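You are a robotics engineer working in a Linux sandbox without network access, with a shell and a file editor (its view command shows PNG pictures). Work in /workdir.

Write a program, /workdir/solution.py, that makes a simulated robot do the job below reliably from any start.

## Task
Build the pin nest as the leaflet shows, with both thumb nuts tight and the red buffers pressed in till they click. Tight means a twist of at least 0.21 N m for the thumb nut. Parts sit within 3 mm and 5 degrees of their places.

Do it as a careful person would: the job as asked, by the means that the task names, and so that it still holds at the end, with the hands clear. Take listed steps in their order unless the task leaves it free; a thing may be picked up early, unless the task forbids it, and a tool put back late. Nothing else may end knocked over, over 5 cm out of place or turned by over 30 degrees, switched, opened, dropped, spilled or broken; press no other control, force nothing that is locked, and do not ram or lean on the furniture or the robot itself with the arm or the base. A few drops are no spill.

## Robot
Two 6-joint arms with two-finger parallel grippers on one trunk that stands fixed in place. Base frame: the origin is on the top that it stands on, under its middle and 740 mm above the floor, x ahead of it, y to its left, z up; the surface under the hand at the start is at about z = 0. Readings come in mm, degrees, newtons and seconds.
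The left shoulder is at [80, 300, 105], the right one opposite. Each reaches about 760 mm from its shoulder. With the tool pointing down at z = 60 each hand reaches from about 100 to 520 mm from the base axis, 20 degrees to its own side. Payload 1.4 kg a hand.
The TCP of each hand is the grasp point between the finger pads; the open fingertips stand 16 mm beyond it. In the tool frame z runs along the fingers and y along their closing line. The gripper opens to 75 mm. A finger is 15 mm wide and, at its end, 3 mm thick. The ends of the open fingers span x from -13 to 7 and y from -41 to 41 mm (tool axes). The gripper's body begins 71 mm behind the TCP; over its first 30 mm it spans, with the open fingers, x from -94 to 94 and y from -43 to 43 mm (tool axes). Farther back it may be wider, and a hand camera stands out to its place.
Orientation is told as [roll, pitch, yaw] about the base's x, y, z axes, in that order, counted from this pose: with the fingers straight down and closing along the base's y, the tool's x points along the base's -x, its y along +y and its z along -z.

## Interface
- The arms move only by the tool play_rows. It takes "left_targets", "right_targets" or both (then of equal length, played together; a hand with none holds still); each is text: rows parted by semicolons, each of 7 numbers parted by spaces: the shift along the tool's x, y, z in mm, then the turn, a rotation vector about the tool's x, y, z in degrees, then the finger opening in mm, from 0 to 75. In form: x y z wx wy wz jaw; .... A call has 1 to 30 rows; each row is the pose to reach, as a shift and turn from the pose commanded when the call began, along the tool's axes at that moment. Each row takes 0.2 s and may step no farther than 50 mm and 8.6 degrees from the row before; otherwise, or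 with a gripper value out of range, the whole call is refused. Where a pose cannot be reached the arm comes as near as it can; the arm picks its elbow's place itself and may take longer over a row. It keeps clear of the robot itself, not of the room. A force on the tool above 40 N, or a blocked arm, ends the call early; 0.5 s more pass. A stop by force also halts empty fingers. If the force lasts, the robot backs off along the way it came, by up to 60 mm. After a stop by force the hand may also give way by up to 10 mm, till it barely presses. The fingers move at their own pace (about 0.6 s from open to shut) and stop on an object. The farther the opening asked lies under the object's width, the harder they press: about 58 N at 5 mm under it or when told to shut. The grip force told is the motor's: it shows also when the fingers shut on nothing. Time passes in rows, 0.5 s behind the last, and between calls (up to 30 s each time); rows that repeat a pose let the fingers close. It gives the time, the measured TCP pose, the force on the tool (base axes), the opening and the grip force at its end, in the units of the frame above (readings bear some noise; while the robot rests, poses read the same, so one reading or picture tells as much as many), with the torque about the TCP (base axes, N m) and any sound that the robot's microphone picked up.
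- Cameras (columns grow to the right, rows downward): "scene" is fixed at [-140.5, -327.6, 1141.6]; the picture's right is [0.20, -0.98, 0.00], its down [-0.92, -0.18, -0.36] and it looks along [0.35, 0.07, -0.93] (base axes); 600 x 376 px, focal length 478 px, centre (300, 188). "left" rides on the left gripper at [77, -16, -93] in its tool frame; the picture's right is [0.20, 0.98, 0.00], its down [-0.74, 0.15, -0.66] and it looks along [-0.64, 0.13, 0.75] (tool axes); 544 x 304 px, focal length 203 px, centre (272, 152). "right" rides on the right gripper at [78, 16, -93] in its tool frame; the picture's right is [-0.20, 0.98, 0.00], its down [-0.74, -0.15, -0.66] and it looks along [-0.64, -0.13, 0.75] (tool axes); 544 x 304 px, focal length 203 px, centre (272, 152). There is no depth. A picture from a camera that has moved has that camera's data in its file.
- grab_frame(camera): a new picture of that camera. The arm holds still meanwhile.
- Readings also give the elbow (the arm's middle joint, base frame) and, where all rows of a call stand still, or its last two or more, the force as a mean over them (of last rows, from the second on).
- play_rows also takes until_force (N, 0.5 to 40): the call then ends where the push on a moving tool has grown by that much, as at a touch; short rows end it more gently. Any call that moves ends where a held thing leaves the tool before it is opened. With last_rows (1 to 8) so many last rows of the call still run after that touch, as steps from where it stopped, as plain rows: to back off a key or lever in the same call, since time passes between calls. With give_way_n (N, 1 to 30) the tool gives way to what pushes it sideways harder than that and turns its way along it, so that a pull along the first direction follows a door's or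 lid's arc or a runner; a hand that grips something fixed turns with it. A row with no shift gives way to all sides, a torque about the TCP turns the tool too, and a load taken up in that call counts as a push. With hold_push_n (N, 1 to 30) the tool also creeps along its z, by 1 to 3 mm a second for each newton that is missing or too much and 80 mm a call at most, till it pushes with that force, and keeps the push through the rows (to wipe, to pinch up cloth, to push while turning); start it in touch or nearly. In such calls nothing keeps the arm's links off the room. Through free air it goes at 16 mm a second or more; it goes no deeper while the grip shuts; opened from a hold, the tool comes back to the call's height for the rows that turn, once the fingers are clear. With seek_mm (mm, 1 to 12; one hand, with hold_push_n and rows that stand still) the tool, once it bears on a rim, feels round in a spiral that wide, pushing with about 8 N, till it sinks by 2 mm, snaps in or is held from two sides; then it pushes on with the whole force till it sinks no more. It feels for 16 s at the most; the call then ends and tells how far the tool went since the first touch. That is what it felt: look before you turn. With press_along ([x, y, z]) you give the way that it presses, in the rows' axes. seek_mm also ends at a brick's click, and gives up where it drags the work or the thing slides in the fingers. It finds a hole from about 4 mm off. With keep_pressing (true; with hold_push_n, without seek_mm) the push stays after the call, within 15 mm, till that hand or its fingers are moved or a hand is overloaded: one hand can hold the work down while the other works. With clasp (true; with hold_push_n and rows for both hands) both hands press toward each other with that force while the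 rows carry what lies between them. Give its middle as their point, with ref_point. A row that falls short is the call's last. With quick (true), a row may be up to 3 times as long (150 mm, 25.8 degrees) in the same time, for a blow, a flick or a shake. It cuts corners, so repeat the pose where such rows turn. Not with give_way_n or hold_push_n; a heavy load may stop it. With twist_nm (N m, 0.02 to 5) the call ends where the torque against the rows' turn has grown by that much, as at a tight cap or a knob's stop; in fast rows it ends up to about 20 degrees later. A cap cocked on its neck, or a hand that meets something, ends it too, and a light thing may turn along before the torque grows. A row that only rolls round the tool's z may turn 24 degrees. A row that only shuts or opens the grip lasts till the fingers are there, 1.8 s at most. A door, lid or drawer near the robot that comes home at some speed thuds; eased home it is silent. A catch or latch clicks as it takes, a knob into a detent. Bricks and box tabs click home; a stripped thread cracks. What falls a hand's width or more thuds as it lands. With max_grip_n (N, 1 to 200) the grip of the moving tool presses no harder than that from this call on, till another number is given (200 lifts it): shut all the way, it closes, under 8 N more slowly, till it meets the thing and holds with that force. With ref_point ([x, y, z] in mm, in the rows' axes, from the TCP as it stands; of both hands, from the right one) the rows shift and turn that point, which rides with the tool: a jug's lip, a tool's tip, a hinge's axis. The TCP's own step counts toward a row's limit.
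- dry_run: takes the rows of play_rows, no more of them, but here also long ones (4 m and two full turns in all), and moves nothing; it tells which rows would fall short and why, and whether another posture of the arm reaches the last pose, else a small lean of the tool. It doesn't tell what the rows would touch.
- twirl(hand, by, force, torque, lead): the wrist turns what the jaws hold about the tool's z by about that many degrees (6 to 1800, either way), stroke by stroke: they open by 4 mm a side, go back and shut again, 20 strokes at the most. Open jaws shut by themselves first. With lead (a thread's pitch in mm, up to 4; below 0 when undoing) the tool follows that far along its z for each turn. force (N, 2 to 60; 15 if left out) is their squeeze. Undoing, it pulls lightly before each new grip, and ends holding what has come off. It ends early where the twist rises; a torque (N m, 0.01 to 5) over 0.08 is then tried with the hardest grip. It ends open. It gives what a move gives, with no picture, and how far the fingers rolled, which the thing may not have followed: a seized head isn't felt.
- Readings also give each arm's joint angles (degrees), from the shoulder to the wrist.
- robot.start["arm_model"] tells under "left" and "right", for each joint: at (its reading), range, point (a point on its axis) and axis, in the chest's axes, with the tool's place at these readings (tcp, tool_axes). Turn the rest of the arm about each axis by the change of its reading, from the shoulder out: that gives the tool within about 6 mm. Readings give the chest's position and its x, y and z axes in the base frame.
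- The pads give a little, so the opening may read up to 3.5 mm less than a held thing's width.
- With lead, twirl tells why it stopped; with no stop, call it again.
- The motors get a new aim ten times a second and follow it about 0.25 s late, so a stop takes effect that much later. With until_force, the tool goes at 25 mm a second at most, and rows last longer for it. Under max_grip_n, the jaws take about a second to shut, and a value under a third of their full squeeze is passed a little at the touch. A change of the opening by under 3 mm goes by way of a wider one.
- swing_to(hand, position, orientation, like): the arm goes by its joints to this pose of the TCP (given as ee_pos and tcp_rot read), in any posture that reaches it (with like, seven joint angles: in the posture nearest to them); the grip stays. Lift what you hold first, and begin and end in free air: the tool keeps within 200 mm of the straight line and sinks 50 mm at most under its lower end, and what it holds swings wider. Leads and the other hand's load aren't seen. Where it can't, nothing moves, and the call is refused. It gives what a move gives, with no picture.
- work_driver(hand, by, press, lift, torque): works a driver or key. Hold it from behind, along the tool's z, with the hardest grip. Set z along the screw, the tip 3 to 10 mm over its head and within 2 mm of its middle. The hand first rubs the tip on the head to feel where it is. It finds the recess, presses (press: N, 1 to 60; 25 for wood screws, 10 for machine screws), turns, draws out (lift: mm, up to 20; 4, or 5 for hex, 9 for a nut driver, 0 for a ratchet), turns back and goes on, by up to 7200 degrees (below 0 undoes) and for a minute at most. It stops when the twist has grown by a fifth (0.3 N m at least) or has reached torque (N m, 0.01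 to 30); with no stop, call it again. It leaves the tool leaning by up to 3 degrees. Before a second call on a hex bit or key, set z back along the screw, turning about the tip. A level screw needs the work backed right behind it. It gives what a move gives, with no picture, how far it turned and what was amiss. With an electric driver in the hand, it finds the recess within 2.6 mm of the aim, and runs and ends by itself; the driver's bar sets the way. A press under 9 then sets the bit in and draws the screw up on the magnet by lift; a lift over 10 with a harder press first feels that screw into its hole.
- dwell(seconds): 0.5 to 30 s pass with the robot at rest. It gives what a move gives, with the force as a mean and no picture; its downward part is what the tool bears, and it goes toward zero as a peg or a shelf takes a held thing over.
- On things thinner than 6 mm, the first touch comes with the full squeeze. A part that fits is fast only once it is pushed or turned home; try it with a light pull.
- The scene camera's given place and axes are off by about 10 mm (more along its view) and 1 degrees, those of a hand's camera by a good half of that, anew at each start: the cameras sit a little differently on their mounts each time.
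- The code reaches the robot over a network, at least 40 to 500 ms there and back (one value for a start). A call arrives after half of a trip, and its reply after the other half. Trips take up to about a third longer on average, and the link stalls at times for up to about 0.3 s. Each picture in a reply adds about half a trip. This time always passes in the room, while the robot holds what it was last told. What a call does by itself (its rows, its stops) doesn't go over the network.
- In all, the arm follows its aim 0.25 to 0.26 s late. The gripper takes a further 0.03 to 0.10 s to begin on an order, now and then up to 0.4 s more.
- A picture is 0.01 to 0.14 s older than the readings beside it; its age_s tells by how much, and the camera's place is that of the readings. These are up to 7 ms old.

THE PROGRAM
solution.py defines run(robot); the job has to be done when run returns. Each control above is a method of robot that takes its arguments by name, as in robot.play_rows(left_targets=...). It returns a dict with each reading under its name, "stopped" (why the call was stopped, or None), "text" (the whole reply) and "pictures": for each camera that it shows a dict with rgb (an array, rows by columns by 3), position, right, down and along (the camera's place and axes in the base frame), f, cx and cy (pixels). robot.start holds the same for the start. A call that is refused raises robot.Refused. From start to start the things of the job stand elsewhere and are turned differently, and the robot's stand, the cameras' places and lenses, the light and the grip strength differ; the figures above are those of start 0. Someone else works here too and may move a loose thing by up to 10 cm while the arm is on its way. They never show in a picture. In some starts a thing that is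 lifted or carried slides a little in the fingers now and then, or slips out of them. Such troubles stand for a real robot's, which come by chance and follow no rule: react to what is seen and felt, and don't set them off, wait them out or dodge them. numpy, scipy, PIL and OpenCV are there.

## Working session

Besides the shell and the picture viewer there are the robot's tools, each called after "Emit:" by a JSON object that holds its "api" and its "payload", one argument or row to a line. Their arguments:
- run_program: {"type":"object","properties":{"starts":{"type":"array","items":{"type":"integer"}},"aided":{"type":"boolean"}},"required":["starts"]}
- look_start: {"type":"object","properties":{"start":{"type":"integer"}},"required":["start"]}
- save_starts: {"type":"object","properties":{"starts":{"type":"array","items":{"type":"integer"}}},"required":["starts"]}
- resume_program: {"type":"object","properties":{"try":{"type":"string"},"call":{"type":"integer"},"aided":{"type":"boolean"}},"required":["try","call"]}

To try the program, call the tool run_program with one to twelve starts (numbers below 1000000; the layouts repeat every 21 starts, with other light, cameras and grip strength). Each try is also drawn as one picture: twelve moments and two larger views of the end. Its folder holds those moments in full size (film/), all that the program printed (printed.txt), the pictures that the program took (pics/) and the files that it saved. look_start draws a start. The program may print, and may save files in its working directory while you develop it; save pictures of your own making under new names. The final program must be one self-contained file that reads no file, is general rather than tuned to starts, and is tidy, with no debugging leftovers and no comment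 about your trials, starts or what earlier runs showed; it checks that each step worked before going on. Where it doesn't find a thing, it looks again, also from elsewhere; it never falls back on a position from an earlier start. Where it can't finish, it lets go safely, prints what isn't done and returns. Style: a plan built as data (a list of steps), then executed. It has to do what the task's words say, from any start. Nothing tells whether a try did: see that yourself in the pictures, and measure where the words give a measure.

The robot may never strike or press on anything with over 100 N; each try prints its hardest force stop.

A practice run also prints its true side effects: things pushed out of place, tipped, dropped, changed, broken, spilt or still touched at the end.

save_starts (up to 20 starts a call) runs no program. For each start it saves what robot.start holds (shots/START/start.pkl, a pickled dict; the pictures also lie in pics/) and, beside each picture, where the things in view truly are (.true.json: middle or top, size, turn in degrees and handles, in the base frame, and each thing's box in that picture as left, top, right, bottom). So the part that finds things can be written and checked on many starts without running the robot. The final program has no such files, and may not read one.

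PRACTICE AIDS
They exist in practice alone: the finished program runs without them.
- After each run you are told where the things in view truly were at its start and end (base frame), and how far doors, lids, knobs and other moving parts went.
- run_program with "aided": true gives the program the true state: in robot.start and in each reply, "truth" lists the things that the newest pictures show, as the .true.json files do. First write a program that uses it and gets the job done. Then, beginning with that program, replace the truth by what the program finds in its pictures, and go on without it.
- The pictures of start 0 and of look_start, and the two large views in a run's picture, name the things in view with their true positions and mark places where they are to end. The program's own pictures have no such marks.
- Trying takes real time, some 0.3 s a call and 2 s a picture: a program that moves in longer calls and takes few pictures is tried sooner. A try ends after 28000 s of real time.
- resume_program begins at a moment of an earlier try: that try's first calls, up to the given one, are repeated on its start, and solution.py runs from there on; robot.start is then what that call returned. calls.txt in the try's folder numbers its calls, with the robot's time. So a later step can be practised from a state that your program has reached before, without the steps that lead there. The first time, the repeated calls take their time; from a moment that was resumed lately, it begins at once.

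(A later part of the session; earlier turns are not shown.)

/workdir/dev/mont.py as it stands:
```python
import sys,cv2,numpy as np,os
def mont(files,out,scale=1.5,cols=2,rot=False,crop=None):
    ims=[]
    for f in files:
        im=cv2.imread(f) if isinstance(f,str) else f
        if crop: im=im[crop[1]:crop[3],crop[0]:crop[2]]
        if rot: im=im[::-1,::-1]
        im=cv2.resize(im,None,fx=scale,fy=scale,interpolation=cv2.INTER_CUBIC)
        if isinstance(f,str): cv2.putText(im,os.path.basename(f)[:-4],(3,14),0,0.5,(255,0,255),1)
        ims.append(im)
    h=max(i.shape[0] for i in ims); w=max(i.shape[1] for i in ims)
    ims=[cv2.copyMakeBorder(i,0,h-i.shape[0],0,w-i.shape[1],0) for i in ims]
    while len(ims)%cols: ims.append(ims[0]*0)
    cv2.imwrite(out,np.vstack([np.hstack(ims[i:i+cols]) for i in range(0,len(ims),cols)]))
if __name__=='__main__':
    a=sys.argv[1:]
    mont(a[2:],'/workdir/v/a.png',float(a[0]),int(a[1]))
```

```bash
cd /workdir && cat src/c_vision.py src/d_calibration.py
```

```text
# ---------------------------------------------------------------- pictures and outline fitting

RAY_STEPS = np.array([1.5, 3, 5, 8, 11, 15, 20, 25, 31, 38, 45, 53, 62, 72, 85, 100])[:, None, None]
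Fit = namedtuple("Fit", "pose information score seen")


def sample(image, pixels):
    return cv2.remap(image, pixels.astype(np.float32), None, cv2.INTER_LINEAR, borderMode=cv2.BORDER_REPLICATE)


def tint_of(rgb):
    """Warmth, greenness and lightness of each pixel, such that the wooden table reads 1, 0, 0."""
    red, green, blue = np.moveaxis(np.log(cv2.GaussianBlur(rgb.astype(np.float32), (0, 0), 0.7) + 6), 2, 0)
    tint = np.stack([red - blue, green - (red + blue) / 2, (red + green + blue) / 3], -1)
    woody = tint[(np.abs(tint[..., 0] - 0.55) < 0.27) & (np.abs(tint[..., 1] - 0.05) < 0.1) & (tint[..., 2] > 4)]
    wood = np.median(woody, 0) if len(woody) > 4000 else (0.5, 0.05, 4.75)
    tint[..., 0] /= wood[0]
    tint[..., 1] -= wood[1] * tint[..., 0]
    tint[..., 2] -= wood[2]
    return tint


def unlike_wood(tint):
    warmth, green = tint[..., 0], tint[..., 1]
    return np.maximum(np.maximum((0.85 - warmth) / 0.3, (warmth - 1.5) / 0.5), np.abs(green) / 0.08 - 1).clip(0, 1)


class Picture:
    """A camera picture with the pose of its camera and a mask of what the gripper leaves free."""

    def __init__(self, rgb, focal, camera, dark_inside=False):
        self.rgb, self.focal, self.camera, self.dark_inside = rgb, focal, camera, dark_inside
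        self.centre = (np.array(rgb.shape[1::-1]) - 1) / 2
        smooth = cv2.GaussianBlur(16 * np.sqrt(rgb.astype(np.float32)), (0, 0), 0.7)
        self.slopes = [cv2.Sobel(smooth, cv2.CV_32F, *order) / 8 for order in ((1, 0), (0, 1))]
        self.free = np.zeros(rgb.shape[:2], np.uint8)
        self.free[2:-2, 2:-2] = 1
        self.tint = tint_of(rgb)

    @property
    def eye(self):
        return self.camera[:3, 3]

    def project(self, points):
        local = into(self.camera, points)
        return local[..., :2] / np.maximum(local[..., 2:], 1e-3) * self.focal + self.centre

    def shows(self, pixels):
        rows, columns = self.free.shape
        pixels = (pixels + 0.5).clip(0, [columns - 1, rows - 1]).astype(int)
        return self.free[pixels[..., 1], pixels[..., 0]] > 0

    def mask_gripper(self, side, tool, jaw):
        corners = self.project(out_of(tool, finger_corners(side, jaw))).astype(np.int32)
        rows, columns = self.free.shape
        body = np.array([[88, 304], [88, 262], [165, 236], [465, 236], [465, 304]], np.int32)
        if side > 0:
            body[:, 0] = columns - 1 - body[:, 0]
        covered = np.zeros_like(self.free)
        for polygon in (body, corners[[0, 1, 2, 3, 6, 5, 4]], corners[[7, 8, 9, 10, 11, 14, 13, 12]]):
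            cv2.fillPoly(covered, [polygon], 1)
        for base, far in (corners[[3, 6]], corners[[11, 14]]):
            cv2.fillConvexPoly(covered, np.array([base, far, (far[0], rows), (base[0], rows)], np.int32), 1)
        self.free &= 1 - cv2.dilate(covered, np.ones((5, 5), np.uint8))

    def contour(self, shape, place):
        """The edge points of a shape that face the camera, with their pixels and normals."""
        eye = into(place, self.eye)
        edges = shape.edges(eye)
        if shape.reach:
            rays = edges[:, :3] + RAY_STEPS * unit(eye - edges[:, :3])
            edges = edges[shape.distance(rays).min(0) > -0.6]
        points = out_of(place, edges[:, :3])
        pixels = self.project(points)
        along = unit(self.project(points + 0.1 * edges[:, 3:] @ place[:3, :3].T) - pixels)
        return points, pixels, along[:, ::-1] * [1, -1]

    def outline(self, shape, place, others=()):
        """The part of a contour that nothing covers, and its share of the whole."""
        points, pixels, normals = self.contour(shape, place)
        clear = self.shows(pixels)
        sight = unit(self.eye - place[:3, 3])
        for other in others if clear.any() else ():
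            offset = other.middle - place[:3, 3]
            if length(offset - np.clip(offset @ sight, 0, 100) * sight) < shape.reach + other.shape.reach:
                clear &= other.distance(points + RAY_STEPS * unit(self.eye - points)).min(0) > 0.5
        return points[clear], pixels[clear], normals[clear], clear.mean()

    @cached_property
    def line_maps(self):
        """For eight directions, how clearly an edge runs that way near each pixel; -1 where nothing is shown."""
        along = [length(self.slopes[0] * np.cos(a) + self.slopes[1] * np.sin(a)) for a in np.arange(8) * np.pi / 8]
        clarity = [np.clip((along[k] - 0.7 * along[k - 4] - 1) / 6, 0, 1) for k in range(8)]
        cross = cv2.getStructuringElement(cv2.MORPH_CROSS, (3, 3))
        return np.int8([np.where(self.free, 100 * cv2.dilate(one.astype(np.float32), cross), -1) for one in clarity])

    def shifted_scores(self, shape, place, shifts):
        """How much of a contour lies on edges for each shift of it; NaN where too little is shown."""
        points, _, normals = self.contour(shape, place)
        keep = slice(None, None, max(len(points) // 60, 1))
        directions = np.round(np.arctan2(normals[keep, 1], normals[keep, 0]) * 8 / np.pi).astype(int) % 8
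        pixels = (self.project(points[keep] + shifts[:, None]) + 0.5).clip(0, 2 * self.centre).astype(int)
        values = self.line_maps[directions, pixels[..., 1], pixels[..., 0]]
        shown = (values >= 0).sum(1)
        return np.where(shown > 0.55 * len(directions), values.clip(0).sum(1) / (100 * shown + 300), np.nan)

    def edge_strength(self, pixels, normals):
        """Change of colour across each of the given lines, for pixels of shape (lines, samples, 2)."""
        across = sum(sample(self.slopes[k], pixels) * normals[:, k, None, None] for k in (0, 1))
        return -across.sum(2) / np.sqrt(3) if self.dark_inside else length(across)

    def nearest_edges(self, pixels, normals, reach):
        """Offset along each normal to the most likely edge, and that edge's strength."""
        offsets = np.arange(-reach - 0.5, reach + 0.6, 0.5)
        strength = self.edge_strength(pixels[:, None] + normals[:, None] * offsets[:, None], normals)
        before, here, after = strength[:, :-2], strength[:, 1:-1], strength[:, 2:]
        peaks = np.where((here > before) & (here >= after), np.maximum(here, 0), 0)
        best = (np.sqrt(peaks) * np.exp(-0.5 * (offsets[1:-1] / reach) ** 2)).argmax(1)
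        a, b, c, peak = (values[np.arange(len(best)), best] for values in (before, here, after, peaks))
        return offsets[best + 1] + 0.25 * ((a - c) / np.minimum(a - 2 * b + c, -1e-6)).clip(-1, 1), peak

    def sensitivity(self, points, normals, origin):
        """How far each edge point moves along its normal for a step of its shape about `origin`."""
        local = into(self.camera, points)
        depth = local[:, 2:]
        pull = np.hstack([normals, -np.sum(normals * local[:, :2], 1, keepdims=True) / depth]) * self.focal / depth
        pull = pull @ self.camera[:3, :3].T
        return np.hstack([pull, np.cross(points - origin, pull) * DEG])


def fit_outline(pictures, shape, guess, doubt, reaches=(4, 3, 2, 2), others=(), start=None):
    """Move a shape from `guess` (covariance `doubt`) till its outline lies on the edges in the pictures."""
    place, prior = guess if start is None else start, np.linalg.inv(doubt)
    for reach in reaches:
        rows, shares = [], []
        for picture in pictures:
            points, pixels, normals, share = picture.outline(shape, place, others)
            shares.append(share)
            if len(points) > 5:
                offsets, strength = picture.nearest_edges(pixels, normals, reach)
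                rows.append(np.c_[picture.sensitivity(points, normals, place[:3, 3]), offsets, strength])
        if not rows:
            return Fit(guess, np.zeros((6, 6)), 0.0, 0.0)
        rows = np.vstack(rows)
        slopes, offsets, trust = rows[:, :6], rows[:, 6], np.clip((rows[:, 7] - 1.5) / 7, 0, 1)
        step, astray = np.zeros(6), step_between(guess, place)
        for tolerance in np.array([1, 0.5, 0.3, 0.25]) * reach:
            weights = trust / (1 + ((offsets - slopes @ step) / tolerance) ** 2) / (0.4 * reach) ** 2
            information = slopes.T @ (slopes * weights[:, None])
            step = np.linalg.solve(information + prior, slopes.T @ (weights * offsets) - prior @ astray)
        place = nudged(place, step)
    score = np.mean(trust * np.exp(-0.5 * ((offsets - slopes @ step) / 0.8) ** 2))
    return Fit(place, information, float(score), float(max(shares)))


def table_shifts(reach, spacing):
    line = np.arange(-reach, reach + 0.01, spacing)
    shifts = np.stack(np.meshgrid(line, line, [0.0]), -1).reshape(-1, 3)
    return shifts[length(shifts) <= reach + 0.01]


# ---------------------------------------------------------------- calibration

BACKLASH = np.array([0.18, 0.06, 0.0, 0.08, 0.12, 0.2])
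VIEW_DOUBT = spread(1.0, 1.0, 0.8, 0.2, 0.2, 0.2)
Sighting = namedtuple("Sighting", "view thing relative information")


class ArmModel:
    """Where an arm and its camera truly are for given joint readings.

    The terms are six joint offsets, the shift and tilt of the foot, the sag of four joints
    and the step of the camera on its mount.
    """
    DEVIATIONS = np.array([1, 1, 2, 3, 2, 2.5, 10, 8, 5, 0.7, 0.7, 0.1, 0.25, 0.5, 1, 4, 4, 6, 0.5, 0.5, 0.5])

    def __init__(self, side, mount):
        self.side, self.told_mount, self.mount = side, mount, mount
        self.terms, self.deviations = np.zeros(21), self.DEVIATIONS.copy()

    def fit_mount(self, frames, jaw):
        """Find the camera on its mount from the outline of the fingers, which is the same in all frames."""
        grey = np.median([np.minimum(frame["rgb"].mean(2), 125) for frame in frames], 0)
        picture = Picture(np.dstack([grey] * 3), frames[0]["f"], self.told_mount, dark_inside=True)
        to_tcp = lever(-self.told_mount[:3, 3])
        fit = fit_outline([picture], Fingers(self.side, jaw), pose(), to_tcp @ spread(*self.DEVIATIONS[15:]) @ to_tcp.T,
                          (18, 14, 10, 6, 4, 3, 2, 2, 2))
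        if fit.score > 0.6:
            self.mount = inverse(fit.pose) @ self.told_mount
            self.deviations[15:] = [0.1, 0.1, 0.1, 0.02, 0.02, 0.02]
        return fit.score > 0.6

    def foot(self, terms):
        return pose(arm_foot(self.side) + terms[6:9], rot_x(terms[9]) @ rot_y(terms[10])) @ pose(-arm_foot(self.side))

    def bend(self, torques, terms):
        return terms[:6] + np.r_[0, terms[11:15], 0] * torques

    def tool(self, joints):
        bend = self.bend(weight_torques(self.side, joints), self.terms)
        return self.foot(self.terms) @ tool_at(self.side, joints + bend)

    def camera(self, joints):
        return self.tool(joints) @ nudged(self.mount, self.terms[15:])

    def joints(self, tool):
        """The readings at which the tool is truly at this pose."""
        true = joints_for(self.side, inverse(self.foot(self.terms)) @ tool)
        return true - self.bend(weight_torques(self.side, true - self.terms[:6]), self.terms)

    def camera_slopes(self, joints):
        """The camera's step per unit of each term."""
        camera, tool = self.camera(joints), self.tool(joints)
        by_joint = np.array([step_between(camera, self.camera(joints + 0.1 * row)) / 0.1 for row in np.eye(6)]).T
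        by_foot = lever(camera[:3, 3] - arm_foot(self.side))[:, :5]
        by_sag = (by_joint * weight_torques(self.side, joints))[:, 1:5]
        return np.hstack([by_joint, by_foot, by_sag, np.kron(np.eye(2), tool[:3, :3])])


class View(Picture):
    """A hand camera's picture, tied to the joint readings it was taken at."""

    def __init__(self, frame, model, joints, jaw):
        super().__init__(frame["rgb"], frame["f"], model.camera(joints))
        self.model, self.joints, self.error = model, joints, np.zeros(6)
        self.mask_gripper(model.side, model.tool(joints), jaw)

    def doubt_at(self, point, doubt=VIEW_DOUBT):
        """What the doubt in the camera's pose means for a thing at this point."""
        to_point = lever(point - self.eye)
        return to_point @ doubt @ to_point.T

    def sighting(self, thing, fit):
        floor = spread(0.3, 0.3, 0.5, 0.1, 0.1, 0.1)
        information = np.linalg.solve(np.eye(6) + fit.information @ floor, fit.information)
        return Sighting(self, thing, inverse(self.camera) @ fit.pose, information)


def resting_prior(thing):
    """What lying on the table says about a thing's pose: its step from there and the information on that."""
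    axis = thing.pose[:3, 2]
    tilt = np.cross(UP, axis) / DEG
    height = KEEPER_REST if thing.shape is KEEPER else 0
    if lean_of(thing.pose) > 20:
        return np.zeros(6), np.linalg.inv(spread(30, 30, 5, 10, 10, 10))
    return np.r_[0, 0, thing.place[2] - height, tilt], np.linalg.inv(spread(100, 100, 0.3, 0.1, 0.1, 30))


def adjust(models, sightings, rounds=4):
    """Fit the arms' terms, the views' own errors and the things' poses to all sightings at once."""
    views = list(dict.fromkeys(sighting.view for sighting in sightings))
    things = list(dict.fromkeys(sighting.thing for sighting in sightings))
    sizes = [21] * len(models) + [6] * (len(views) + len(things))
    slots = dict(zip([*models, *views, *things], np.split(np.arange(sum(sizes)), np.cumsum(sizes)[:-1])))
    for turn in range(rounds):
        normal, pull = np.zeros((sum(sizes), sum(sizes))), np.zeros(sum(sizes))

        def add(owners, slopes, miss, information):
            where = np.concatenate([slots[owner] for owner in owners])
            normal[np.ix_(where, where)] += slopes.T @ information @ slopes
            pull[where] -= slopes.T @ information @ miss

        for model in models:
            add([model], np.eye(21), model.terms, np.diag(model.deviations ** -2.0))
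        for view in views:
            add([view], np.eye(6), view.error, np.linalg.inv(VIEW_DOUBT))
        for thing in things:
            add([thing], np.eye(6), *resting_prior(thing))
        camera_slopes = {view: view.model.camera_slopes(view.joints) for view in views}
        for view, thing, relative, information in sightings:
            miss = step_between(thing.pose, view.camera @ relative)
            to_thing = lever(thing.place - view.eye)
            weight = 1 / (1 + miss @ information @ miss / 25) if turn else 1
            slopes = np.hstack([to_thing @ camera_slopes[view], to_thing, -np.eye(6)])
            add([view.model, view, thing], slopes, miss, weight * information)
        step = np.linalg.solve(normal, pull)
        for model in models:
            model.terms += step[slots[model]]
        for view in views:
            view.error = view.error + step[slots[view]]
            view.camera = nudged(view.model.camera(view.joints), view.error)
        for thing in things:
            thing.pose = nudged(thing.pose, step[slots[thing]])
```

```bash
cd /workdir && cat src/e_finding.py
```

```text
# ---------------------------------------------------------------- finding things

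KEEPER_REST = 16.0
PLATES = {"base": BASE, "keeper": KEEPER, "holder": HOLDER}
ROUGH_VIEW_DOUBT = spread(12, 12, 8, 3, 3, 3)


class Grid:
    """Square cells over the part of the table that the hands can reach."""
    CORNER, SIZE = np.array([-120.0, -920.0]), np.array([800, 1840])

    def __init__(self, cell):
        self.cell = cell
        self.shape = tuple(self.SIZE // cell)
        self.points = self.place(np.stack(np.indices(self.shape), -1))

    def place(self, cells):
        flat = self.CORNER + np.asarray(cells) * self.cell
        return np.concatenate([flat, 0 * flat[..., :1]], -1)

    def cells(self, points):
        cells = ((points[..., :2] - self.CORNER) / self.cell + 0.5).astype(int).clip(0, np.array(self.shape) - 1)
        return cells[..., 0], cells[..., 1]

    def seen_by(self, picture, height, slant=1.7):
        """A window of cells under a picture, the tint shown for each at this height, and where one is shown."""
        span = slant * picture.eye[2]
        (x0, x1), (y0, y1) = self.cells(picture.eye + [[-span], [span]])
        window = np.s_[x0:x1 + 1, y0:y1 + 1]
        points = (self.points + height * UP)[window]
        pixels = picture.project(points).clip(-10, 1000)
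        return window, sample(picture.tint, pixels), picture.shows(pixels) & (length((points - picture.eye)[..., :2]) < span)


COARSE, FINE = Grid(5), Grid(2)


def plate_guess(view, shape):
    """Where a plate's footprint best matches what is not wood in one view."""
    rest = KEEPER_REST * (shape is KEEPER)
    window, tint, shown = COARSE.seen_by(view, rest + shape.height / 2)
    likeness = (-0.8 - tint[..., 0]).clip(0, 0.5) * 2 if shape is KEEPER else unlike_wood(tint) * (tint[..., 0] > -1)
    evidence = np.zeros(COARSE.shape, np.float32)
    evidence[window] = shown * (2 * likeness - 1)
    patch = np.stack(np.indices((61, 61)) - 30, -1) * COARSE.cell
    best = (0, None)
    for yaw in range(-90, 90, 6):
        depth = shape.section.distance(*np.moveaxis(patch @ rot_z(yaw)[:2, :2], -1, 0))
        inner, outer = depth < -2, (depth > 5) & (depth < 20)
        match = cv2.filter2D(evidence, -1, (inner / inner.sum() - outer / outer.sum()) / 2, borderType=cv2.BORDER_CONSTANT)
        if match.max() > best[0]:
            best = match.max(), pose(COARSE.place(np.unravel_index(match.argmax(), match.shape)) + rest * UP, rot_z(yaw))
    return best


def spot_plate(view, shape):
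    """Find a plate in a view whose camera pose is only roughly known."""
    match, guess = plate_guess(view, shape)
    if match < 0.5:
        return None
    doubt = view.doubt_at(guess[:3, 3], ROUGH_VIEW_DOUBT) + spread(10, 10, 1, 0.1, 0.1, 5)
    fit = fit_outline([view], shape, guess, doubt, (10, 8, 6, 4, 3, 2, 2))
    return fit if fit.score > 0.62 and fit.seen > 0.5 else None


def turned_like(place, other, period):
    """The same pose of a symmetric plate, taken at the turn nearest to another one."""
    turn = heading(other[:, 0]) - heading(place[:, 0])
    return place @ pose(axes=rot_z(period * round(turn / period)))


def find_plates(views):
    """The plates that the views show, and the sightings that agree on them."""
    plates, sightings = {}, []
    for kind, shape in PLATES.items():
        fits = [(view, fit) for view in views if (fit := spot_plate(view, shape))]
        if not fits:
            continue
        groups = [[pair for pair in fits if length((pair[1].pose - fit.pose)[:3, 3]) < 70] for _, fit in fits]
        group = max(groups, key=lambda group: sum(fit.score - 0.5 for _, fit in group))
        plates[kind] = Thing(kind, shape, max((fit for _, fit in group), key=lambda fit: fit.score * fit.seen).pose)
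        for view, fit in group:
            place = turned_like(fit.pose, plates[kind].pose, 90 if shape is HOLDER else 180)
            sightings.append(view.sighting(plates[kind], fit._replace(pose=place)))
    return plates, sightings


def sightings_of(things, views, others, slack):
    """Sightings of known things in views whose poses are good to about `slack` times the usual doubt."""
    found = []
    for view, thing in itertools.product(views, things):
        rest = [other for other in others if other is not thing]
        if length(thing.place - view.eye) > 700 or view.outline(thing.shape, thing.pose, rest)[3] < 0.35:
            continue
        reaches = (6, 4, 3, 2, 2) if slack > 1 else (3, 2, 2)
        fit = fit_outline([view], thing.shape, thing.pose, view.doubt_at(thing.place) * (2 * slack) ** 2, reaches, rest)
        if fit.score > 0.55:
            found.append(view.sighting(thing, fit))
    return found


def lying(axis_height, droop):
    """Poses of a turned part on its side with its middle over the origin, one for each way it may point."""
    return lambda shape: [pose((0, 0, axis_height), rot_z(yaw) @ rot_y(90 + droop)) @ pose((0, 0, -shape.height / 2))
                          for yaw in range(0, 360, 12)]


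def ramp(values, none, full):
    return np.clip((values - none) / (full - none), 0, 1)


Kind = namedtuple("Kind", "shape count colour colour_heights on_its_side")
KINDS = {
    "brass pin": Kind(PIN, 1, lambda t: ramp(t[..., 0], 1.3, 1.7) * ramp(t[..., 1], -0.12, -0.05),
                      (30, 40, 50), lying(15.5, 9)),
    "steel pin": Kind(PIN, 6, lambda t: ramp(t[..., 0], 0.95, 0.65) * ramp(t[..., 0], -0.7, -0.3),
                      (45, 58, 68), lying(15.5, 9)),
    "sleeve": Kind(SLEEVE, 2, lambda t: ramp(t[..., 0], 0.8, 0.5) * ramp(t[..., 2], -0.5, -0.1),
                   (12,), lying(10, 0)),
    "nut": Kind(NUT, 2, lambda t: ramp(t[..., 0], 0.9, 0.6) * ramp(t[..., 2], 0.1, -0.25),
                (14,), lying(14, 0)),
    "buffer": Kind(BUFFER, 2, lambda t: ramp(t[..., 0], 0.8, 1.2) * ramp(t[..., 1], -0.12, -0.25),
                   (20, 26), lying(9, 0)),
}


def robot_parts():
    feet = [pose(arm_foot(side) * [1, 1, 0]) for side in SIDES.values()]
    return ([Thing("mounting plate", MOUNTING_PLATE, foot) for foot in feet]
            + [Thing("arm", ARM_FOOT, foot) for foot in feet] + [Thing("mast", MAST, pose())])


def floor_under(points, things):
    """Height of the table, or of a plate among the things, under each point."""
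    floor = np.zeros(points.shape[:-1])
    for thing in things:
        if thing.shape in (HOLDER, MOUNTING_PLATE):
            x, y, _ = np.moveaxis(into(thing.pose, points), -1, 0)
            on_it = (np.abs(x) < thing.shape.outline[:, 0].max()) & (np.abs(y) < thing.shape.outline[:, 1].max())
            floor[on_it] = thing.shape.height
    return floor


def fused(views, feature, heights):
    """Mean over the views of a feature of the tint that they show for each cell, and how many show it."""
    total, count = np.zeros(FINE.shape), np.zeros(FINE.shape)
    for view in views:
        window, tint, shown = FINE.seen_by(view, heights)
        total[window] += feature(tint) * shown
        count[window] += shown
    return total / np.maximum(count, 1), count


def blurred(cells, radius):
    return cv2.GaussianBlur(cells.astype(np.float32), (0, 0), radius / FINE.cell)


def near_views(views, point, most=7):
    inside = [view for view in views if np.all(np.abs(view.project(point) - view.centre) < view.centre + 40)]
    return sorted(inside, key=lambda view: length(view.eye - point) + 200 * (not view.shows(view.project(point))))[:most]


def upper_mean(scores):
    """Mean of the better part of the scores along the first axis, as some views may be blocked."""
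    ranked = -np.sort(-scores, 0)
    weights = np.isfinite(ranked) * np.exp(-np.arange(len(ranked)) / 3).reshape(-1, *[1] * (ranked.ndim - 1))
    return np.nansum(ranked * weights, 0) / (weights.sum(0) + 0.1)


def sweep(views, shape, rests, points, most):
    """The best poses of a shape, tried in each of its resting poses at each of the points."""
    scores, postures = np.zeros(len(points)), np.zeros(len(points), int)
    tiles = points[:, :2] // 80 @ [1000, 1]
    for tile in np.unique(tiles):
        members = np.flatnonzero(tiles == tile)
        centre = points[members].mean(0)
        chosen = near_views(views, centre, 7 if len(rests) == 1 else 4)
        if chosen:
            tried = upper_mean(np.array([[view.shifted_scores(shape, pose(centre) @ rest, points[members] - centre)
                                          for rest in rests] for view in chosen]))
            scores[members], postures[members] = tried.max(0), tried.argmax(0)
    found = []
    while len(found) < most and scores.max(initial=0) > 0.25:
        best = scores.argmax()
        found.append(pose(points[best]) @ rests[postures[best]])
        scores[length(points - points[best]) < 0.7 * shape.radius] = 0
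    return found


def resting_doubt(place, shift):
    """Covariance for a part that rests on something and may be `shift` off."""
    if lean_of(place) < 20:
        return spread(shift, shift, 0.7, 0.3, 0.3, 0.3)
    return spread(shift, shift, 2.5, 4, 4, 8)


def colour_match(view, kind, place):
    """How much of the part's surface has its colour in a view."""
    shape = kind.shape
    radii = 0.7 * np.interp(kind.colour_heights, shape.profile[:, 1], shape.profile[:, 0])
    spots = np.vstack([ring_points((0, 0, z), radius, 9)[:, :3] for z, radius in zip(kind.colour_heights, radii)])
    pixels = view.project(out_of(place, spots))
    shown = view.shows(pixels)
    return kind.colour(sample(view.tint, pixels[None])[0])[shown].mean() if shown.any() else 0.0


def wood_around(view, shape, place):
    """How much of the ground round a part is bare table in a view."""
    pixels = view.project(ring_points(out_of(place, shape.height / 2 * UP) * [1, 1, 0], shape.radius + 8, 6)[:, :3])
    return np.mean(1 - unlike_wood(sample(view.tint, pixels[None])))


def judge(views, kind, place, others):
    """How surely the views show a part at this pose, from 0 to 1."""
    on_table = floor_under(place[:3, 3][None], others)[0] == 0
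    scores = [np.nan]
    for view in views:
        fit = fit_outline([view], kind.shape, place, view.doubt_at(place[:3, 3]), (2, 2), others)
        if fit.seen > 0.45:
            ground = ramp(wood_around(view, kind.shape, place), -0.25, 0.25) if on_table else 0.9
            scores.append(fit.score * ground * ramp(colour_match(view, kind, fit.pose), 0.05, 0.6))
    return float(upper_mean(np.array(scores)))


def find_parts(views, wanted, known, region=True):
    """Look for loose parts in the views: `wanted` tells how many of each kind, `known` what else is there."""
    floor = floor_under(FINE.points, known)
    foreign, count = fused(views, unlike_wood, 12)
    in_reach = np.min([length(FINE.points - arm_foot(side)) for side in SIDES.values()], 0) < 640
    vacant = region & in_reach & (count > 0) & ((blurred(foreign, 20) < 0.7) | (floor > 0))
    vacant[::2, ::2] = vacant[1::2, 1::2] = False
    found = []
    for on_its_side, (name, number) in itertools.product((False, True), wanted.items()):
        kind = KINDS[name]
        number -= sum(thing.kind == name for thing in found)
        if number <= 0:
            continue
        others = [*known, *found]
        rests = kind.on_its_side(kind.shape) if on_its_side else [pose()]
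        heights = [kind.shape.radius] if on_its_side else kind.colour_heights
        coloured = blurred(np.mean([fused(views, kind.colour, floor[..., None] + z)[0] for z in heights], 0), 4)
        cells = vacant & (coloured > (0.45 if on_its_side else 0.25))
        points = FINE.points[cells] + floor[cells, None] * UP
        for other in others:
            points = points[other.distance(points + 9 * UP) > 0.45 * kind.shape.radius]
        candidates = []
        for guess in sweep(views, kind.shape, rests, points, number + 10):
            chosen = near_views(views, guess[:3, 3])
            place = fit_outline(chosen, kind.shape, guess, resting_doubt(guess, 3), (3, 3, 2, 2), others).pose
            candidates.append((judge(chosen, kind, place, others), Thing(name, kind.shape, place)))
        print(name, on_its_side, len(points), [(round(a, 2), t.middle.round().astype(int).tolist()) for a, t in sorted(candidates, key=lambda c: -c[0])[:number + 2]])
        for sureness, thing in sorted(candidates, key=lambda candidate: -candidate[0]):
            if number and sureness > 0.55 and all(other.distance(thing.middle) > 4 for other in found):
                found.append(thing)
                number -= 1
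    return found
```

Emit:
{"api": "run_program", "payload": {
  "starts": [16],
  "aided": true
}}

```text
start 16: the program ran to its end; ended at 335 s after 151 calls; force stops 0; side effects: none; picture: runs/010_start16/film.png
truly, at the start (base frame, mm): brass datum pin middle [102.0, 24.0, 35.0], turned 104.0 degrees; steel nest pin middle [441.0, 91.0, 35.0], turned -100.0 degrees; steel nest pin middle [126.0, 210.0, 35.0], turned -50.0 degrees; steel nest pin middle [166.0, 20.0, 35.0], turned -60.0 degrees; steel nest pin middle [426.0, 255.0, 35.0], turned 145.0 degrees; steel nest pin middle [300.0, 329.0, 35.0], turned -12.0 degrees; steel nest pin middle [440.0, 191.0, 16.0], turned 80.0 degrees; keeper plate middle [399.0, -312.0, 20.0], turned -85.0 degrees; spacer sleeve middle [133.0, -120.0, 6.0], turned 61.0 degrees; thumb nut middle [446.0, -95.0, 8.0], turned -89.0 degrees; push-in buffer middle [276.0, -200.0, 15.0], turned 177.0 degrees; thumb nut middle [439.0, -150.0, 8.0], turned 90.0 degrees; push-in buffer middle [142.0, -425.0, 15.0], turned 15.0 degrees; plate rest middle [399.0, -312.0, 8.0], turned -85.0 degrees; red light module middle [350.0, 415.0, 15.0], turned -90.0 degrees; pin holder middle [300.0, 210.0, 9.0], turned -90.0 degrees
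truly, at the end (base frame, mm): brass datum pin middle [313.0, -62.0, 46.0], turned 92.0 degrees; steel nest pin middle [297.0, 15.0, 34.0], turned 115.0 degrees; steel nest pin middle [126.0, 210.0, 35.0], turned -50.0 degrees; steel nest pin middle [108.0, 24.0, 16.0], turned -104.0 degrees; steel nest pin middle [426.0, 255.0, 35.0], turned 145.0 degrees; steel nest pin middle [300.0, 329.0, 35.0], turned -12.0 degrees; steel nest pin middle [440.0, 191.0, 16.0], turned 80.0 degrees; keeper plate middle [399.0, -312.0, 20.0], turned -85.0 degrees; spacer sleeve middle [204.0, -253.0, 6.0], turned 21.0 degrees; spacer sleeve middle [230.0, -116.0, 9.0], turned -77.0 degrees; thumb nut middle [446.0, -95.0, 8.0], turned -89.0 degrees; push-in buffer middle [276.0, -200.0, 15.0], turned 177.0 degrees; thumb nut middle [439.0, -150.0, 8.0], turned 90.0 degrees; push-in buffer middle [263.0, -144.0, 24.0], turned 163.0 degrees; nest base middle [310.0, -50.0, 24.0], turned -90.0 degrees; white light module middle [300.0, 415.0, 15.0], turned -90.0 degrees
37 -2.95  1.52] [-0.69 -0.57  0.34 -0.01 -0.43 -0.91]
   settle [-0.08 -2.58 -1.43] [-0.3   0.13  0.25 -0.01  0.12 -0.36]
   settle [-0.22 -1.38 -1.15] [-0.3   0.13  0.17 -0.02 -0.22 -0.36]
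   settle [ 0.91 -0.26 -0.21] [-0.12  0.13 -0.12 -0.02 -0.05 -0.36]
   press: : [[1.0, 0.0, 0.0001], [0.0, 1.0, 0.0], [-0.0001, 0.0, 1.0]]
   foot now [-3.93 -0.93 27.87] [-4.6 -3.   7.4] 284.8
   #29 held score 0.81 seen 0.49 moved [ 0.04 -0.    0.05  0.22 -0.62 -0.02]
   grip [ 0.18 -0.36  8.86] [ 0.07  0.01 -1.  ]
   #30 base score 0.85 seen 0.70 moved [-2.01 -1.07 -0.17  0.12  0.18  0.36]
   on base [-3.47  0.33 29.5 ] 0.3966116730350652
   #31 base score 0.83 seen 0.73 moved [-2.78 -0.97  1.25  0.08  0.22  0.37]
   #32 part score 0.33 seen 1.00 moved [-1.77 -7.43 -0.52 -0.02  0.03 -0.01]
   on base [-4.49 -7.23 27.48] 0.4058421724003529

== buffer right [ 139.7  -427.14    0.69] tilt 0 cost 49.496489180921415 plan time 0.3256807327270508 t 288.4
   #33 part score 0.76 seen 1.00 moved [-0.41  1.07 -0.28  0.01 -0.01 -0.  ]
   settle [-5.43 -1.84 -2.02] [-1.68  1.9  -0.56  0.21  0.13 -1.69]
   settle [-4.75 -0.94 -1.33] [-1.35  1.13 -0.29  0.21  0.1  -1.57]
   settle [-4.81 -0.3  -1.44] [-1.35  0.8  -0.06  0.17  0.1  -1.29]
   width 16.6 53.9
   #34 held score 0.67 seen 0.42 moved [-0.33 -1.47  1.45 -4.2   0.07 -0.  ]
   grip [-0.27 -0.24  7.88] [ 0.06  0.01 -1.  ]
   #35 held score 0.72 seen 0.41 moved [-0.23 -0.42  0.7   0.14 -0.04  0.  ]
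   grip [ 0.25 -0.25  7.17] [ 0.06  0.01 -1.  ]
   #36 base score 0.81 seen 0.57 moved [-0.03 -2.08  0.85  0.06 -0.3  -0.28]
   settle [-2.82  1.04  2.3 ] [ 1.52 -0.89  0.47  0.    1.38  1.13]
   settle [-8.68 -1.92 -0.79] [ 1.3  -1.02  1.55  0.    0.62  1.13]
   settle [-6.28  0.12  0.78] [ 1.08 -1.02  1.03  0.    0.28  0.8 ]
   settle [-3.92 -0.09  0.05] [ 0.55 -0.53  0.63  0.    0.02  0.37]
   settle [-3.14 -1.16 -0.8 ] [ 0.24 -0.27  0.58  0.   -0.02  0.25]
   press: : [[1.0, 0.0, 0.0001], [0.0, 1.0, 0.0], [-0.0001, 0.0, 1.0]]
   foot now [-0.33 -0.   -5.97] [-2.2 -0.5  9.7] 331.5
   #37 held score 0.69 seen 0.41 moved [-0.02  0.06  0.29  0.37 -0.13 -0.  ]
   grip [ 0.37 -0.22  6.89] [ 0.07  0.01 -1.  ]
   #38 base score 0.84 seen 0.36 moved [-0.95 -1.95 -0.02 -0.19 -0.19 -0.14]
   on base [ 0.36  0.4  -4.98] 0.8491551021709673
   #39 base score 0.81 seen 0.42 moved [-2.67 -0.93  0.86  0.01  0.06  0.05]
   #40 part score 0.80 seen 0.93 moved [-2.35 -0.26 -0.39  0.01 -0.04  0.  ]
   on base [-0.63 -0.7  -6.14] 0.8169752456688897
```

```bash
cd /workdir && cat runs/010_start16/printed.txt | cut -c1-200
```

```text
brass pin False 780 [(0.82, [104, 22, 35]), (0.32, [283, 732, 35]), (0.3, [109, 11, 36])]
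steel pin False 49258 [(0.74, [430, 250, 34]), (0.74, [168, 17, 35]), (0.72, [129, 208, 35]), (0.69, [444, 86, 34]), (0.59, [304, 326, 35]), (0.4, [518, -192, 33]), (0.4, [505, 531, 36]), (0.35, [249,
sleeve False 16874 [(0.85, [202, -256, 6]), (0.85, [133, -123, 6]), (0.57, [284, 768, 7]), (0.57, [203, -263, 6])]
nut False 12315 [(0.87, [446, -100, 7]), (0.85, [438, -155, 7]), (0.7, [450, -105, 4]), (0.46, [426, 187, 7])]
buffer False 151 [(0.82, [275, -203, 14]), (0.82, [275, -203, 14]), (0.8, [140, -427, 15]), (0.8, [140, -427, 15])]
steel pin True 22547 [(0.75, [443, 186, 15]), (0.46, [283, 705, 15]), (0.44, [521, -197, 18])]
survey done 82.1
mounting plate [ 60. 300.  10.]; mounting plate [  60. -300.   10.]; arm [ 60. 300.  75.]; arm [  60. -300.   75.]; mast [  0.   0. 200.]; base [311. -54.   9.]; keeper [ 397. -316.   20.]; holder [30
== brass pin right [103.47  22.18   0.19] tilt 0 cost 13.824210544412145 plan time 0.46685194969177246 t 82.1
   #1 part score 0.74 seen 1.00 moved [ 3.46 -1.19 -0.03 -0.13 -0.24 -0.01]
   settle [ 4.93 -1.88 -1.65] [-0.56  0.17  0.2   0.01  0.57 -0.31]
   settle [-2.44 -0.92 -1.24] [ 0.32  0.12  0.18  0.01 -0.25 -0.33]
   settle [-0.48 -2.05 -1.32] [ 0.2  -0.    0.37  0.01  0.22 -0.33]
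   width 26.8 53.9
   #2 held score 0.71 seen 0.70 moved [-0.85 -1.75 -0.1  -0.08  1.03 -0.03]
   grip [ 2.78 -0.28  6.94] [-0.01 -0.02 -1.  ]
   #3 held score 0.68 seen 0.70 moved [-0.08  0.03 -0.71 -0.18  0.75  0.03]
   grip [ 2.38 -0.46  7.67] [-0.02 -0.02 -1.  ]
   #4 base score 0.79 seen 0.62 moved [-2.39 -0.71  2.3  -0.07  0.16  0.29]
   settle [-1.18  0.95  7.19] [ 0.06 -1.52  0.38  0.06 -0.29  0.05]
   settle [-0.08  1.31  5.72] [ 0.06 -1.04  0.04  0.09 -0.15  0.04]
   settle [ 0.22 -0.29  2.45] [ 0.06 -0.42 -0.    0.14  0.2   0.02]
   settle [ 0.18 -0.36  1.36] [ 0.06 -0.23  0.    0.09  0.2   0.01]
   press: : [[1.0, 0.0, 0.0001], [0.0, 1.0, 0.0], [-0.0001, 0.0, 1.0]]
   foot now [ 2.23  2.37 -2.47] [ 1.5  3.1 11.4] 151.1
   #5 held score 0.70 seen 0.70 moved [ 0.19  0.07 -0.44 -0.13  0.1   0.01]
   grip [ 2.11 -0.52  8.11] [-0.02 -0.02 -1.  ]
   #6 base score 0.80 seen 0.61 moved [ 0.09 -1.52  0.66 -0.01  0.05  0.07]
   on base [-0.    3.66 -1.38] 0.16044422969001562
   #7 base score 0.73 seen 0.62 moved [-0.99 -0.04  2.22  0.34  0.11  0.19]
   #8 part score 0.33 seen 1.00 moved [-0.35 -6.99 -0.37 -0.2  -0.07 -0.01]
   on base [ 0.77 -4.73 -3.3 ] 0.06417633270963218

== steel pin right [167.67  17.12   0.09] tilt 0 cost 15.091224857573753 plan time 1.160151481628418 t 154.2
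   #9 part score 0.13 seen 1.00 moved [-4.78  2.31  0.23 -0.02 -0.04  0.01]
   settle [-5.81 -2.91  7.02] [ 0.61 -0.16 -1.22  2.6  -0.21  0.67]
   settle [-5.91 -2.46  6.4 ] [ 0.58 -0.16 -1.09  2.35 -0.36  0.63]
   settle [-3.87 -2.75  6.22] [ 0.3  -0.29 -0.89  2.06 -0.34  0.16]
   width 0.0 40.7
   #10 held score 0.07 seen 0.63 moved [ 0.04  0.29  0.11 -1.35  0.39 -0.01]
   grip [ 1.71  0.01 -0.71] [-0.04 -0.01 -1.  ]
   #11 held score 0.04 seen 0.64 moved [ 0.06 -0.6  -0.29  0.07  0.01  0.02]
   grip [ 2.37 -0.06 -0.44] [-0.04 -0.01 -1.  ]
   #12 base score 0.80 seen 0.49 moved [-1.24  1.31  1.53  0.1  -0.07  0.21]
   settle [-3.29 -2.46 -3.58] [ 0.09  0.14  0.69 -0.04 -0.09  0.44]
   settle [-0.09 -4.27 -3.25] [-0.38  0.11  0.65 -0.04 -0.09 -0.29]
   settle [-0.05  1.45  0.1 ] [ 0.12  0.11 -0.22  0.01 -0.09 -0.29]
   settle [1.28 0.6  1.26] [-0.12 -0.09 -0.19  0.01 -0.09 -0.37]
   settle [1.73 1.24 1.83] [-0.12 -0.09 -0.33  0.02 -0.09 -0.37]
   press: : [[1.0, 0.0, 0.0001], [0.0, 1.0, 0.0], [-0.0001, 0.0, 1.0]]
   foot now [ -0.44  -0.88 -21.75] [-5.3 -3.1  9. ] 194.8
   #13 held score 0.07 seen 0.66 moved [-0.15 -2.91 -1.09 -0.6   0.01 -0.03]
   grip [4.92 0.03 0.55] [-0.05 -0.01 -1.  ]
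   #14 base score 0.72 seen 0.43 moved [ 0.71 -0.4   0.57 -0.11 -0.41  0.28]
   on base [ -2.94  -1.5  -21.41] 0.668588742576044
   #15 base score 0.78 seen 0.44 moved [-1.01  1.18  2.14  0.21 -0.03  0.09]
   #16 part score 0.04 seen 0.60 moved [-0.72 -0.28 -0.01  0.   -0.    0.  ]
   on base [ -2.02  -3.39 -23.23] 0.6667730599519929

== steel pin left [443.71  86.46  -0.76] tilt 20 cost 29.289039978731438 plan time 0.6233906745910645 t 42.7
   #17 part score 0.65 seen 1.00 moved [ 1.29  1.51  0.31 -0.14 -0.02  0.01]
   settle [ 0.23  3.71 -4.  ] [-0.23  0.03  0.82 -0.61  0.57  0.16]
   settle [-2.4  -3.55  0.15] [ 0.37  0.03 -0.12  0.24 -0.41  0.16]
   settle [-1.65 -0.64 -1.41] [ 0.09  0.03  0.22 -0.01 -0.17  0.16]
   width 26.8 53.6
   #18 held score 0.74 seen 0.75 moved [ 1.28 -1.15 -0.29 -0.4   1.01  0.26]
   grip [0.13 0.2  8.45] [-0.36  0.01 -0.93]
   #19 held score 0.78 seen 0.76 moved [-0.77 -0.05  0.27  0.19 -1.35 -0.05]
   grip [1.59 0.02 7.63] [-0.34  0.01 -0.94]
   #20 base score 0.77 seen 0.40 moved [ 1.66  0.03  0.92 -0.39 -0.01 -0.1 ]
   settle [-0.29 -1.66  1.24] [-0.01 -0.05 -0.21  0.01 -0.37 -0.03]
   settle [-0.39  0.67  0.01] [-0.01 -0.13  0.2  -0.01  0.03  0.02]
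   settle [ 1.84 -1.98  3.09] [-0.01 -0.11 -0.47 -0.01  0.03  0.02]
   settle [ 0.45 -0.33  1.22] [-0.01 -0.18  0.04 -0.09  0.03  0.02]
   settle [ 0.71 -0.64  1.59] [-0.01 -0.18 -0.04 -0.09  0.03  0.02]
   press: : [[1.0, 0.0, 0.0001], [0.0, 1.0, 0.0], [-0.0001, 0.0, 1.0]]
   foot now [ 1.75  0.7  -0.73] [-3.6  1.9  5.3] 241.8
   #21 held score 0.84 seen 0.77 moved [-0.38  0.17  0.08  0.13  0.22 -0.05]
   grip [1.78 0.1  7.47] [-0.34  0.   -0.94]
   #22 base score 0.78 seen 0.32 moved [-0.09 -0.46 -0.54 -0.24  0.24  0.03]
   on base [3.35 1.27 0.75] 1.5123149088541605
   #23 base score 0.78 seen 0.28 moved [ 0.59 -1.02  0.56 -0.36  0.1  -0.07]
   #24 part score 0.10 seen 0.77 moved [ 1.41  1.98 -0.68 -0.02 -0.02  0.01]
   on base [ 4.07  3.85 -1.07] 1.5378957350756335

== sleeve right [ 132.93 -123.16    0.33] tilt 0 cost 28.281038919532566 plan time 0.4768362045288086 t 203.2
   #25 part score 0.89 seen 1.00 moved [ 0.19 -1.96  0.14  0.06 -0.04 -0.  ]
   settle [ 0.03 -0.06  3.01] [ 0.26 -1.57  0.47 -0.06  0.37  0.28]
   width 17.9 53.9
   #26 held score 0.92 seen 0.49 moved [ 0.33 -0.1  -1.35  2.04 -0.56  0.  ]
   grip [ 0.15 -0.34  8.89] [ 0.06  0.   -1.  ]
   #27 held score 0.86 seen 0.49 moved [ 0.07  0.01 -0.02 -0.   -0.2  -0.01]
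   grip [ 0.11 -0.35  8.91] [ 0.06  0.   -1.  ]
   #28 base score 0.83 seen 0.73 moved [-1.62  0.07  1.03  0.21  0.03  0.37]
   settle [ 1.78 -0.99  1.77] [-0.65 -0.75  0.36 -0.49 -0.65 -0.86]
   settle [ 0.37 -2.95  1.52] [-0.69 -0.57  0.34 -0.01 -0.43 -0.91]
   settle [-0.08 -2.58 -1.43] [-0.3   0.13  0.25 -0.01  0.12 -0.36]
   settle [-0.22 -1.38 -1.15] [-0.3   0.13  0.17 -0.02 -0.22 -0.36]
   settle [ 0.91 -0.26 -0.21] [-0.12  0.13 -0.12 -0.02 -0.05 -0.36]
   press: : [[1.0, 0.0, 0.0001], [0.0, 1.0, 0.0], [-0.0001, 0.0, 1.0]]
   foot now [-3.93 -0.93 27.87] [-4.6 -3.   7.4] 284.8
   #29 held score 0.81 seen 0.49 moved [ 0.04 -0.    0.05  0.22 -0.62 -0.02]
   grip [ 0.18 -0.36  8.86] [ 0.07  0.01 -1.  ]
   #30 base score 0.85 seen 0.70 moved [-2.01 -1.07 -0.17  0.12  0.18  0.36]
   on base [-3.47  0.33 29.5 ] 0.3966116730350652
   #31 base score 0.83 seen 0.73 moved [-2.78 -0.97  1.25  0.08  0.22  0.37]
   #32 part score 0.33 seen 1.00 moved [-1.77 -7.43 -0.52 -0.02  0.03 -0.01]
   on base [-4.49 -7.23 27.48] 0.4058421724003529

== buffer right [ 139.7  -427.14    0.69] tilt 0 cost 49.496489180921415 plan time 0.3256807327270508 t 288.4
   #33 part score 0.76 seen 1.00 moved [-0.41  1.07 -0.28  0.01 -0.01 -0.  ]
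   settle [-5.43 -1.84 -2.02] [-1.68  1.9  -0.56  0.21  0.13 -1.69]
   settle [-4.75 -0.94 -1.33] [-1.35  1.13 -0.29  0.21  0.1  -1.57]
   settle [-4.81 -0.3  -1.44] [-1.35  0.8  -0.06  0.17  0.1  -1.29]
   width 16.6 53.9
   #34 held score 0.67 seen 0.42 moved [-0.33 -1.47  1.45 -4.2   0.07 -0.  ]
   grip [-0.27 -0.24  7.88] [ 0.06  0.01 -1.  ]
   #35 held score 0.72 seen 0.41 moved [-0.23 -0.42  0.7   0.14 -0.04  0.  ]
   grip [ 0.25 -0.25  7.17] [ 0.06  0.01 -1.  ]
   #36 base score 0.81 seen 0.57 moved [-0.03 -2.08  0.85  0.06 -0.3  -0.28]
   settle [-2.82  1.04  2.3 ] [ 1.52 -0.89  0.47  0.    1.38  1.13]
   settle [-8.68 -1.92 -0.79] [ 1.3  -1.02  1.55  0.    0.62  1.13]
   settle [-6.28  0.12  0.78] [ 1.08 -1.02  1.03  0.    0.28  0.8 ]
   settle [-3.92 -0.09  0.05] [ 0.55 -0.53  0.63  0.    0.02  0.37]
   settle [-3.14 -1.16 -0.8 ] [ 0.24 -0.27  0.58  0.   -0.02  0.25]
   press: : [[1.0, 0.0, 0.0001], [0.0, 1.0, 0.0], [-0.0001, 0.0, 1.0]]
   foot now [-0.33 -0.   -5.97] [-2.2 -0.5  9.7] 331.5
   #37 held score 0.69 seen 0.41 moved [-0.02  0.06  0.29  0.37 -0.13 -0.  ]
   grip [ 0.37 -0.22  6.89] [ 0.07  0.01 -1.  ]
   #38 base score 0.84 seen 0.36 moved [-0.95 -1.95 -0.02 -0.19 -0.19 -0.14]
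   on base [ 0.36  0.4  -4.98] 0.8491551021709673
   #39 base score 0.81 seen 0.42 moved [-2.67 -0.93  0.86  0.01  0.06  0.05]
   #40 part score 0.80 seen 0.93 moved [-2.35 -0.26 -0.39  0.01 -0.04  0.  ]
   on base [-0.63 -0.7  -6.14] 0.8169752456688897
```

View /workdir/runs/010_start16/film.png

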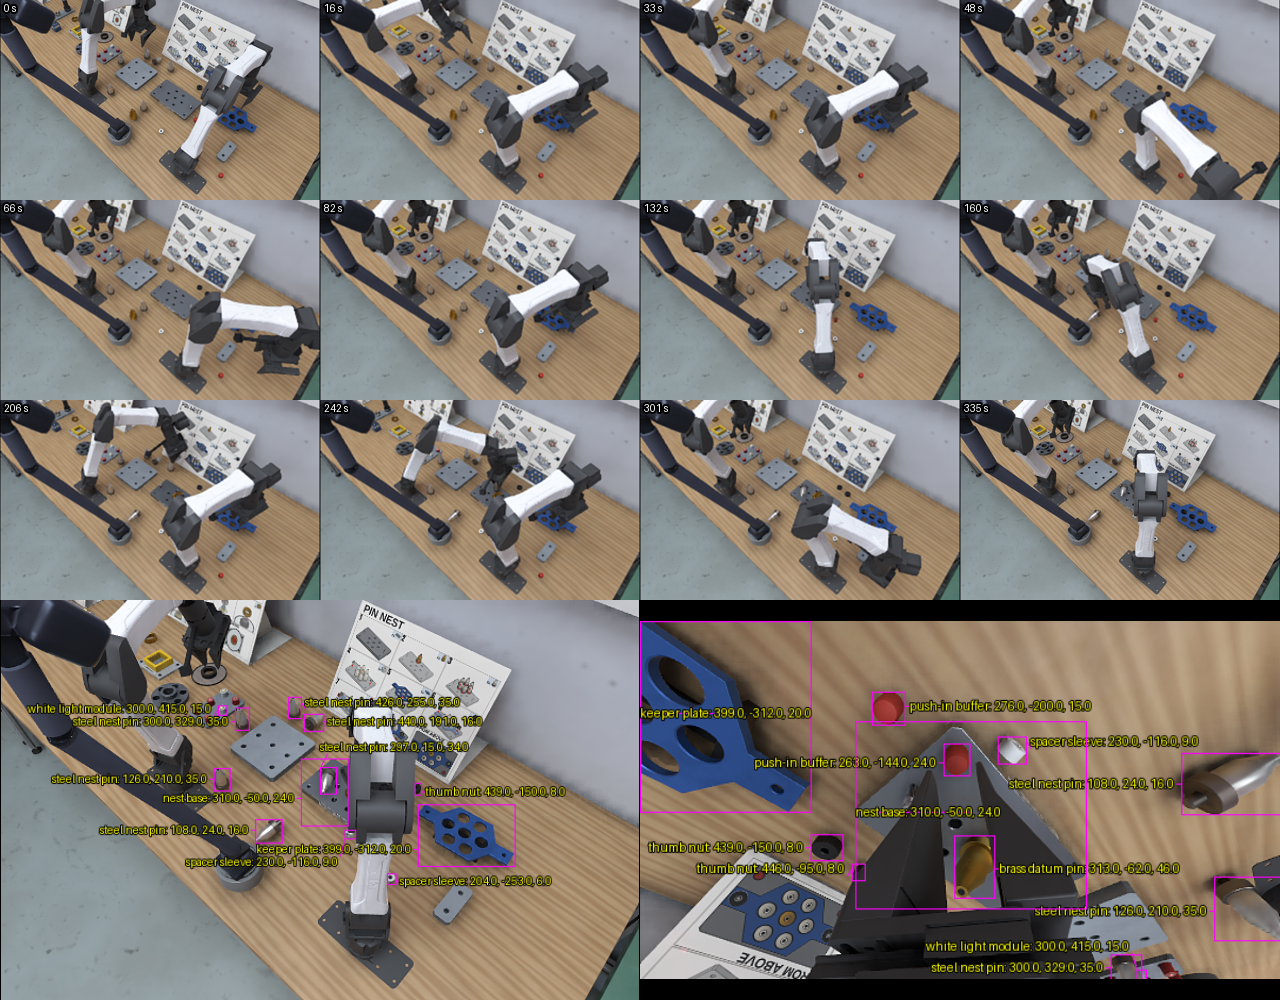

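```bash
cd /workdir && sed -n 52,90p runs/010_start16/calls.txt | cut -c1-260; python3 dev/mont.py 0.6 2 runs/010_start16/t001_part.jpg runs/010_start16/t002_held.jpg runs/010_start16/t004_base.jpg runs/010_start16/t006_base.jpg runs/010_start16/t008_part.jpg runs/010_start16/t009_part.jpg
```

```text
52 82.1 s play_rows
53 116.3 s play_rows
54 116.3 s grab_frame
55 118.4 s play_rows
56 119.8 s play_rows
57 121.1 s play_rows
58 122.1 s play_rows
59 124.3 s play_rows
60 124.3 s grab_frame
61 127.9 s play_rows
62 128.0 s grab_frame
63 129.2 s play_rows
64 130.6 s play_rows
65 131.9 s play_rows
66 133.3 s play_rows
67 151.1 s play_rows
68 151.1 s grab_frame
69 152.2 s play_rows
70 154.2 s play_rows
71 154.2 s grab_frame
72 157.9 s play_rows
73 158.0 s grab_frame
74 160.0 s play_rows
75 161.4 s play_rows
76 162.7 s play_rows
77 163.7 s play_rows
78 165.9 s play_rows
79 165.9 s grab_frame
80 168.5 s play_rows
81 168.5 s grab_frame
82 170.3 s play_rows
83 171.7 s play_rows
84 173.1 s play_rows
85 174.4 s play_rows
86 175.8 s play_rows
87 194.8 s play_rows
88 194.8 s grab_frame
89 195.8 s play_rows
90 198.2 s play_rows
```

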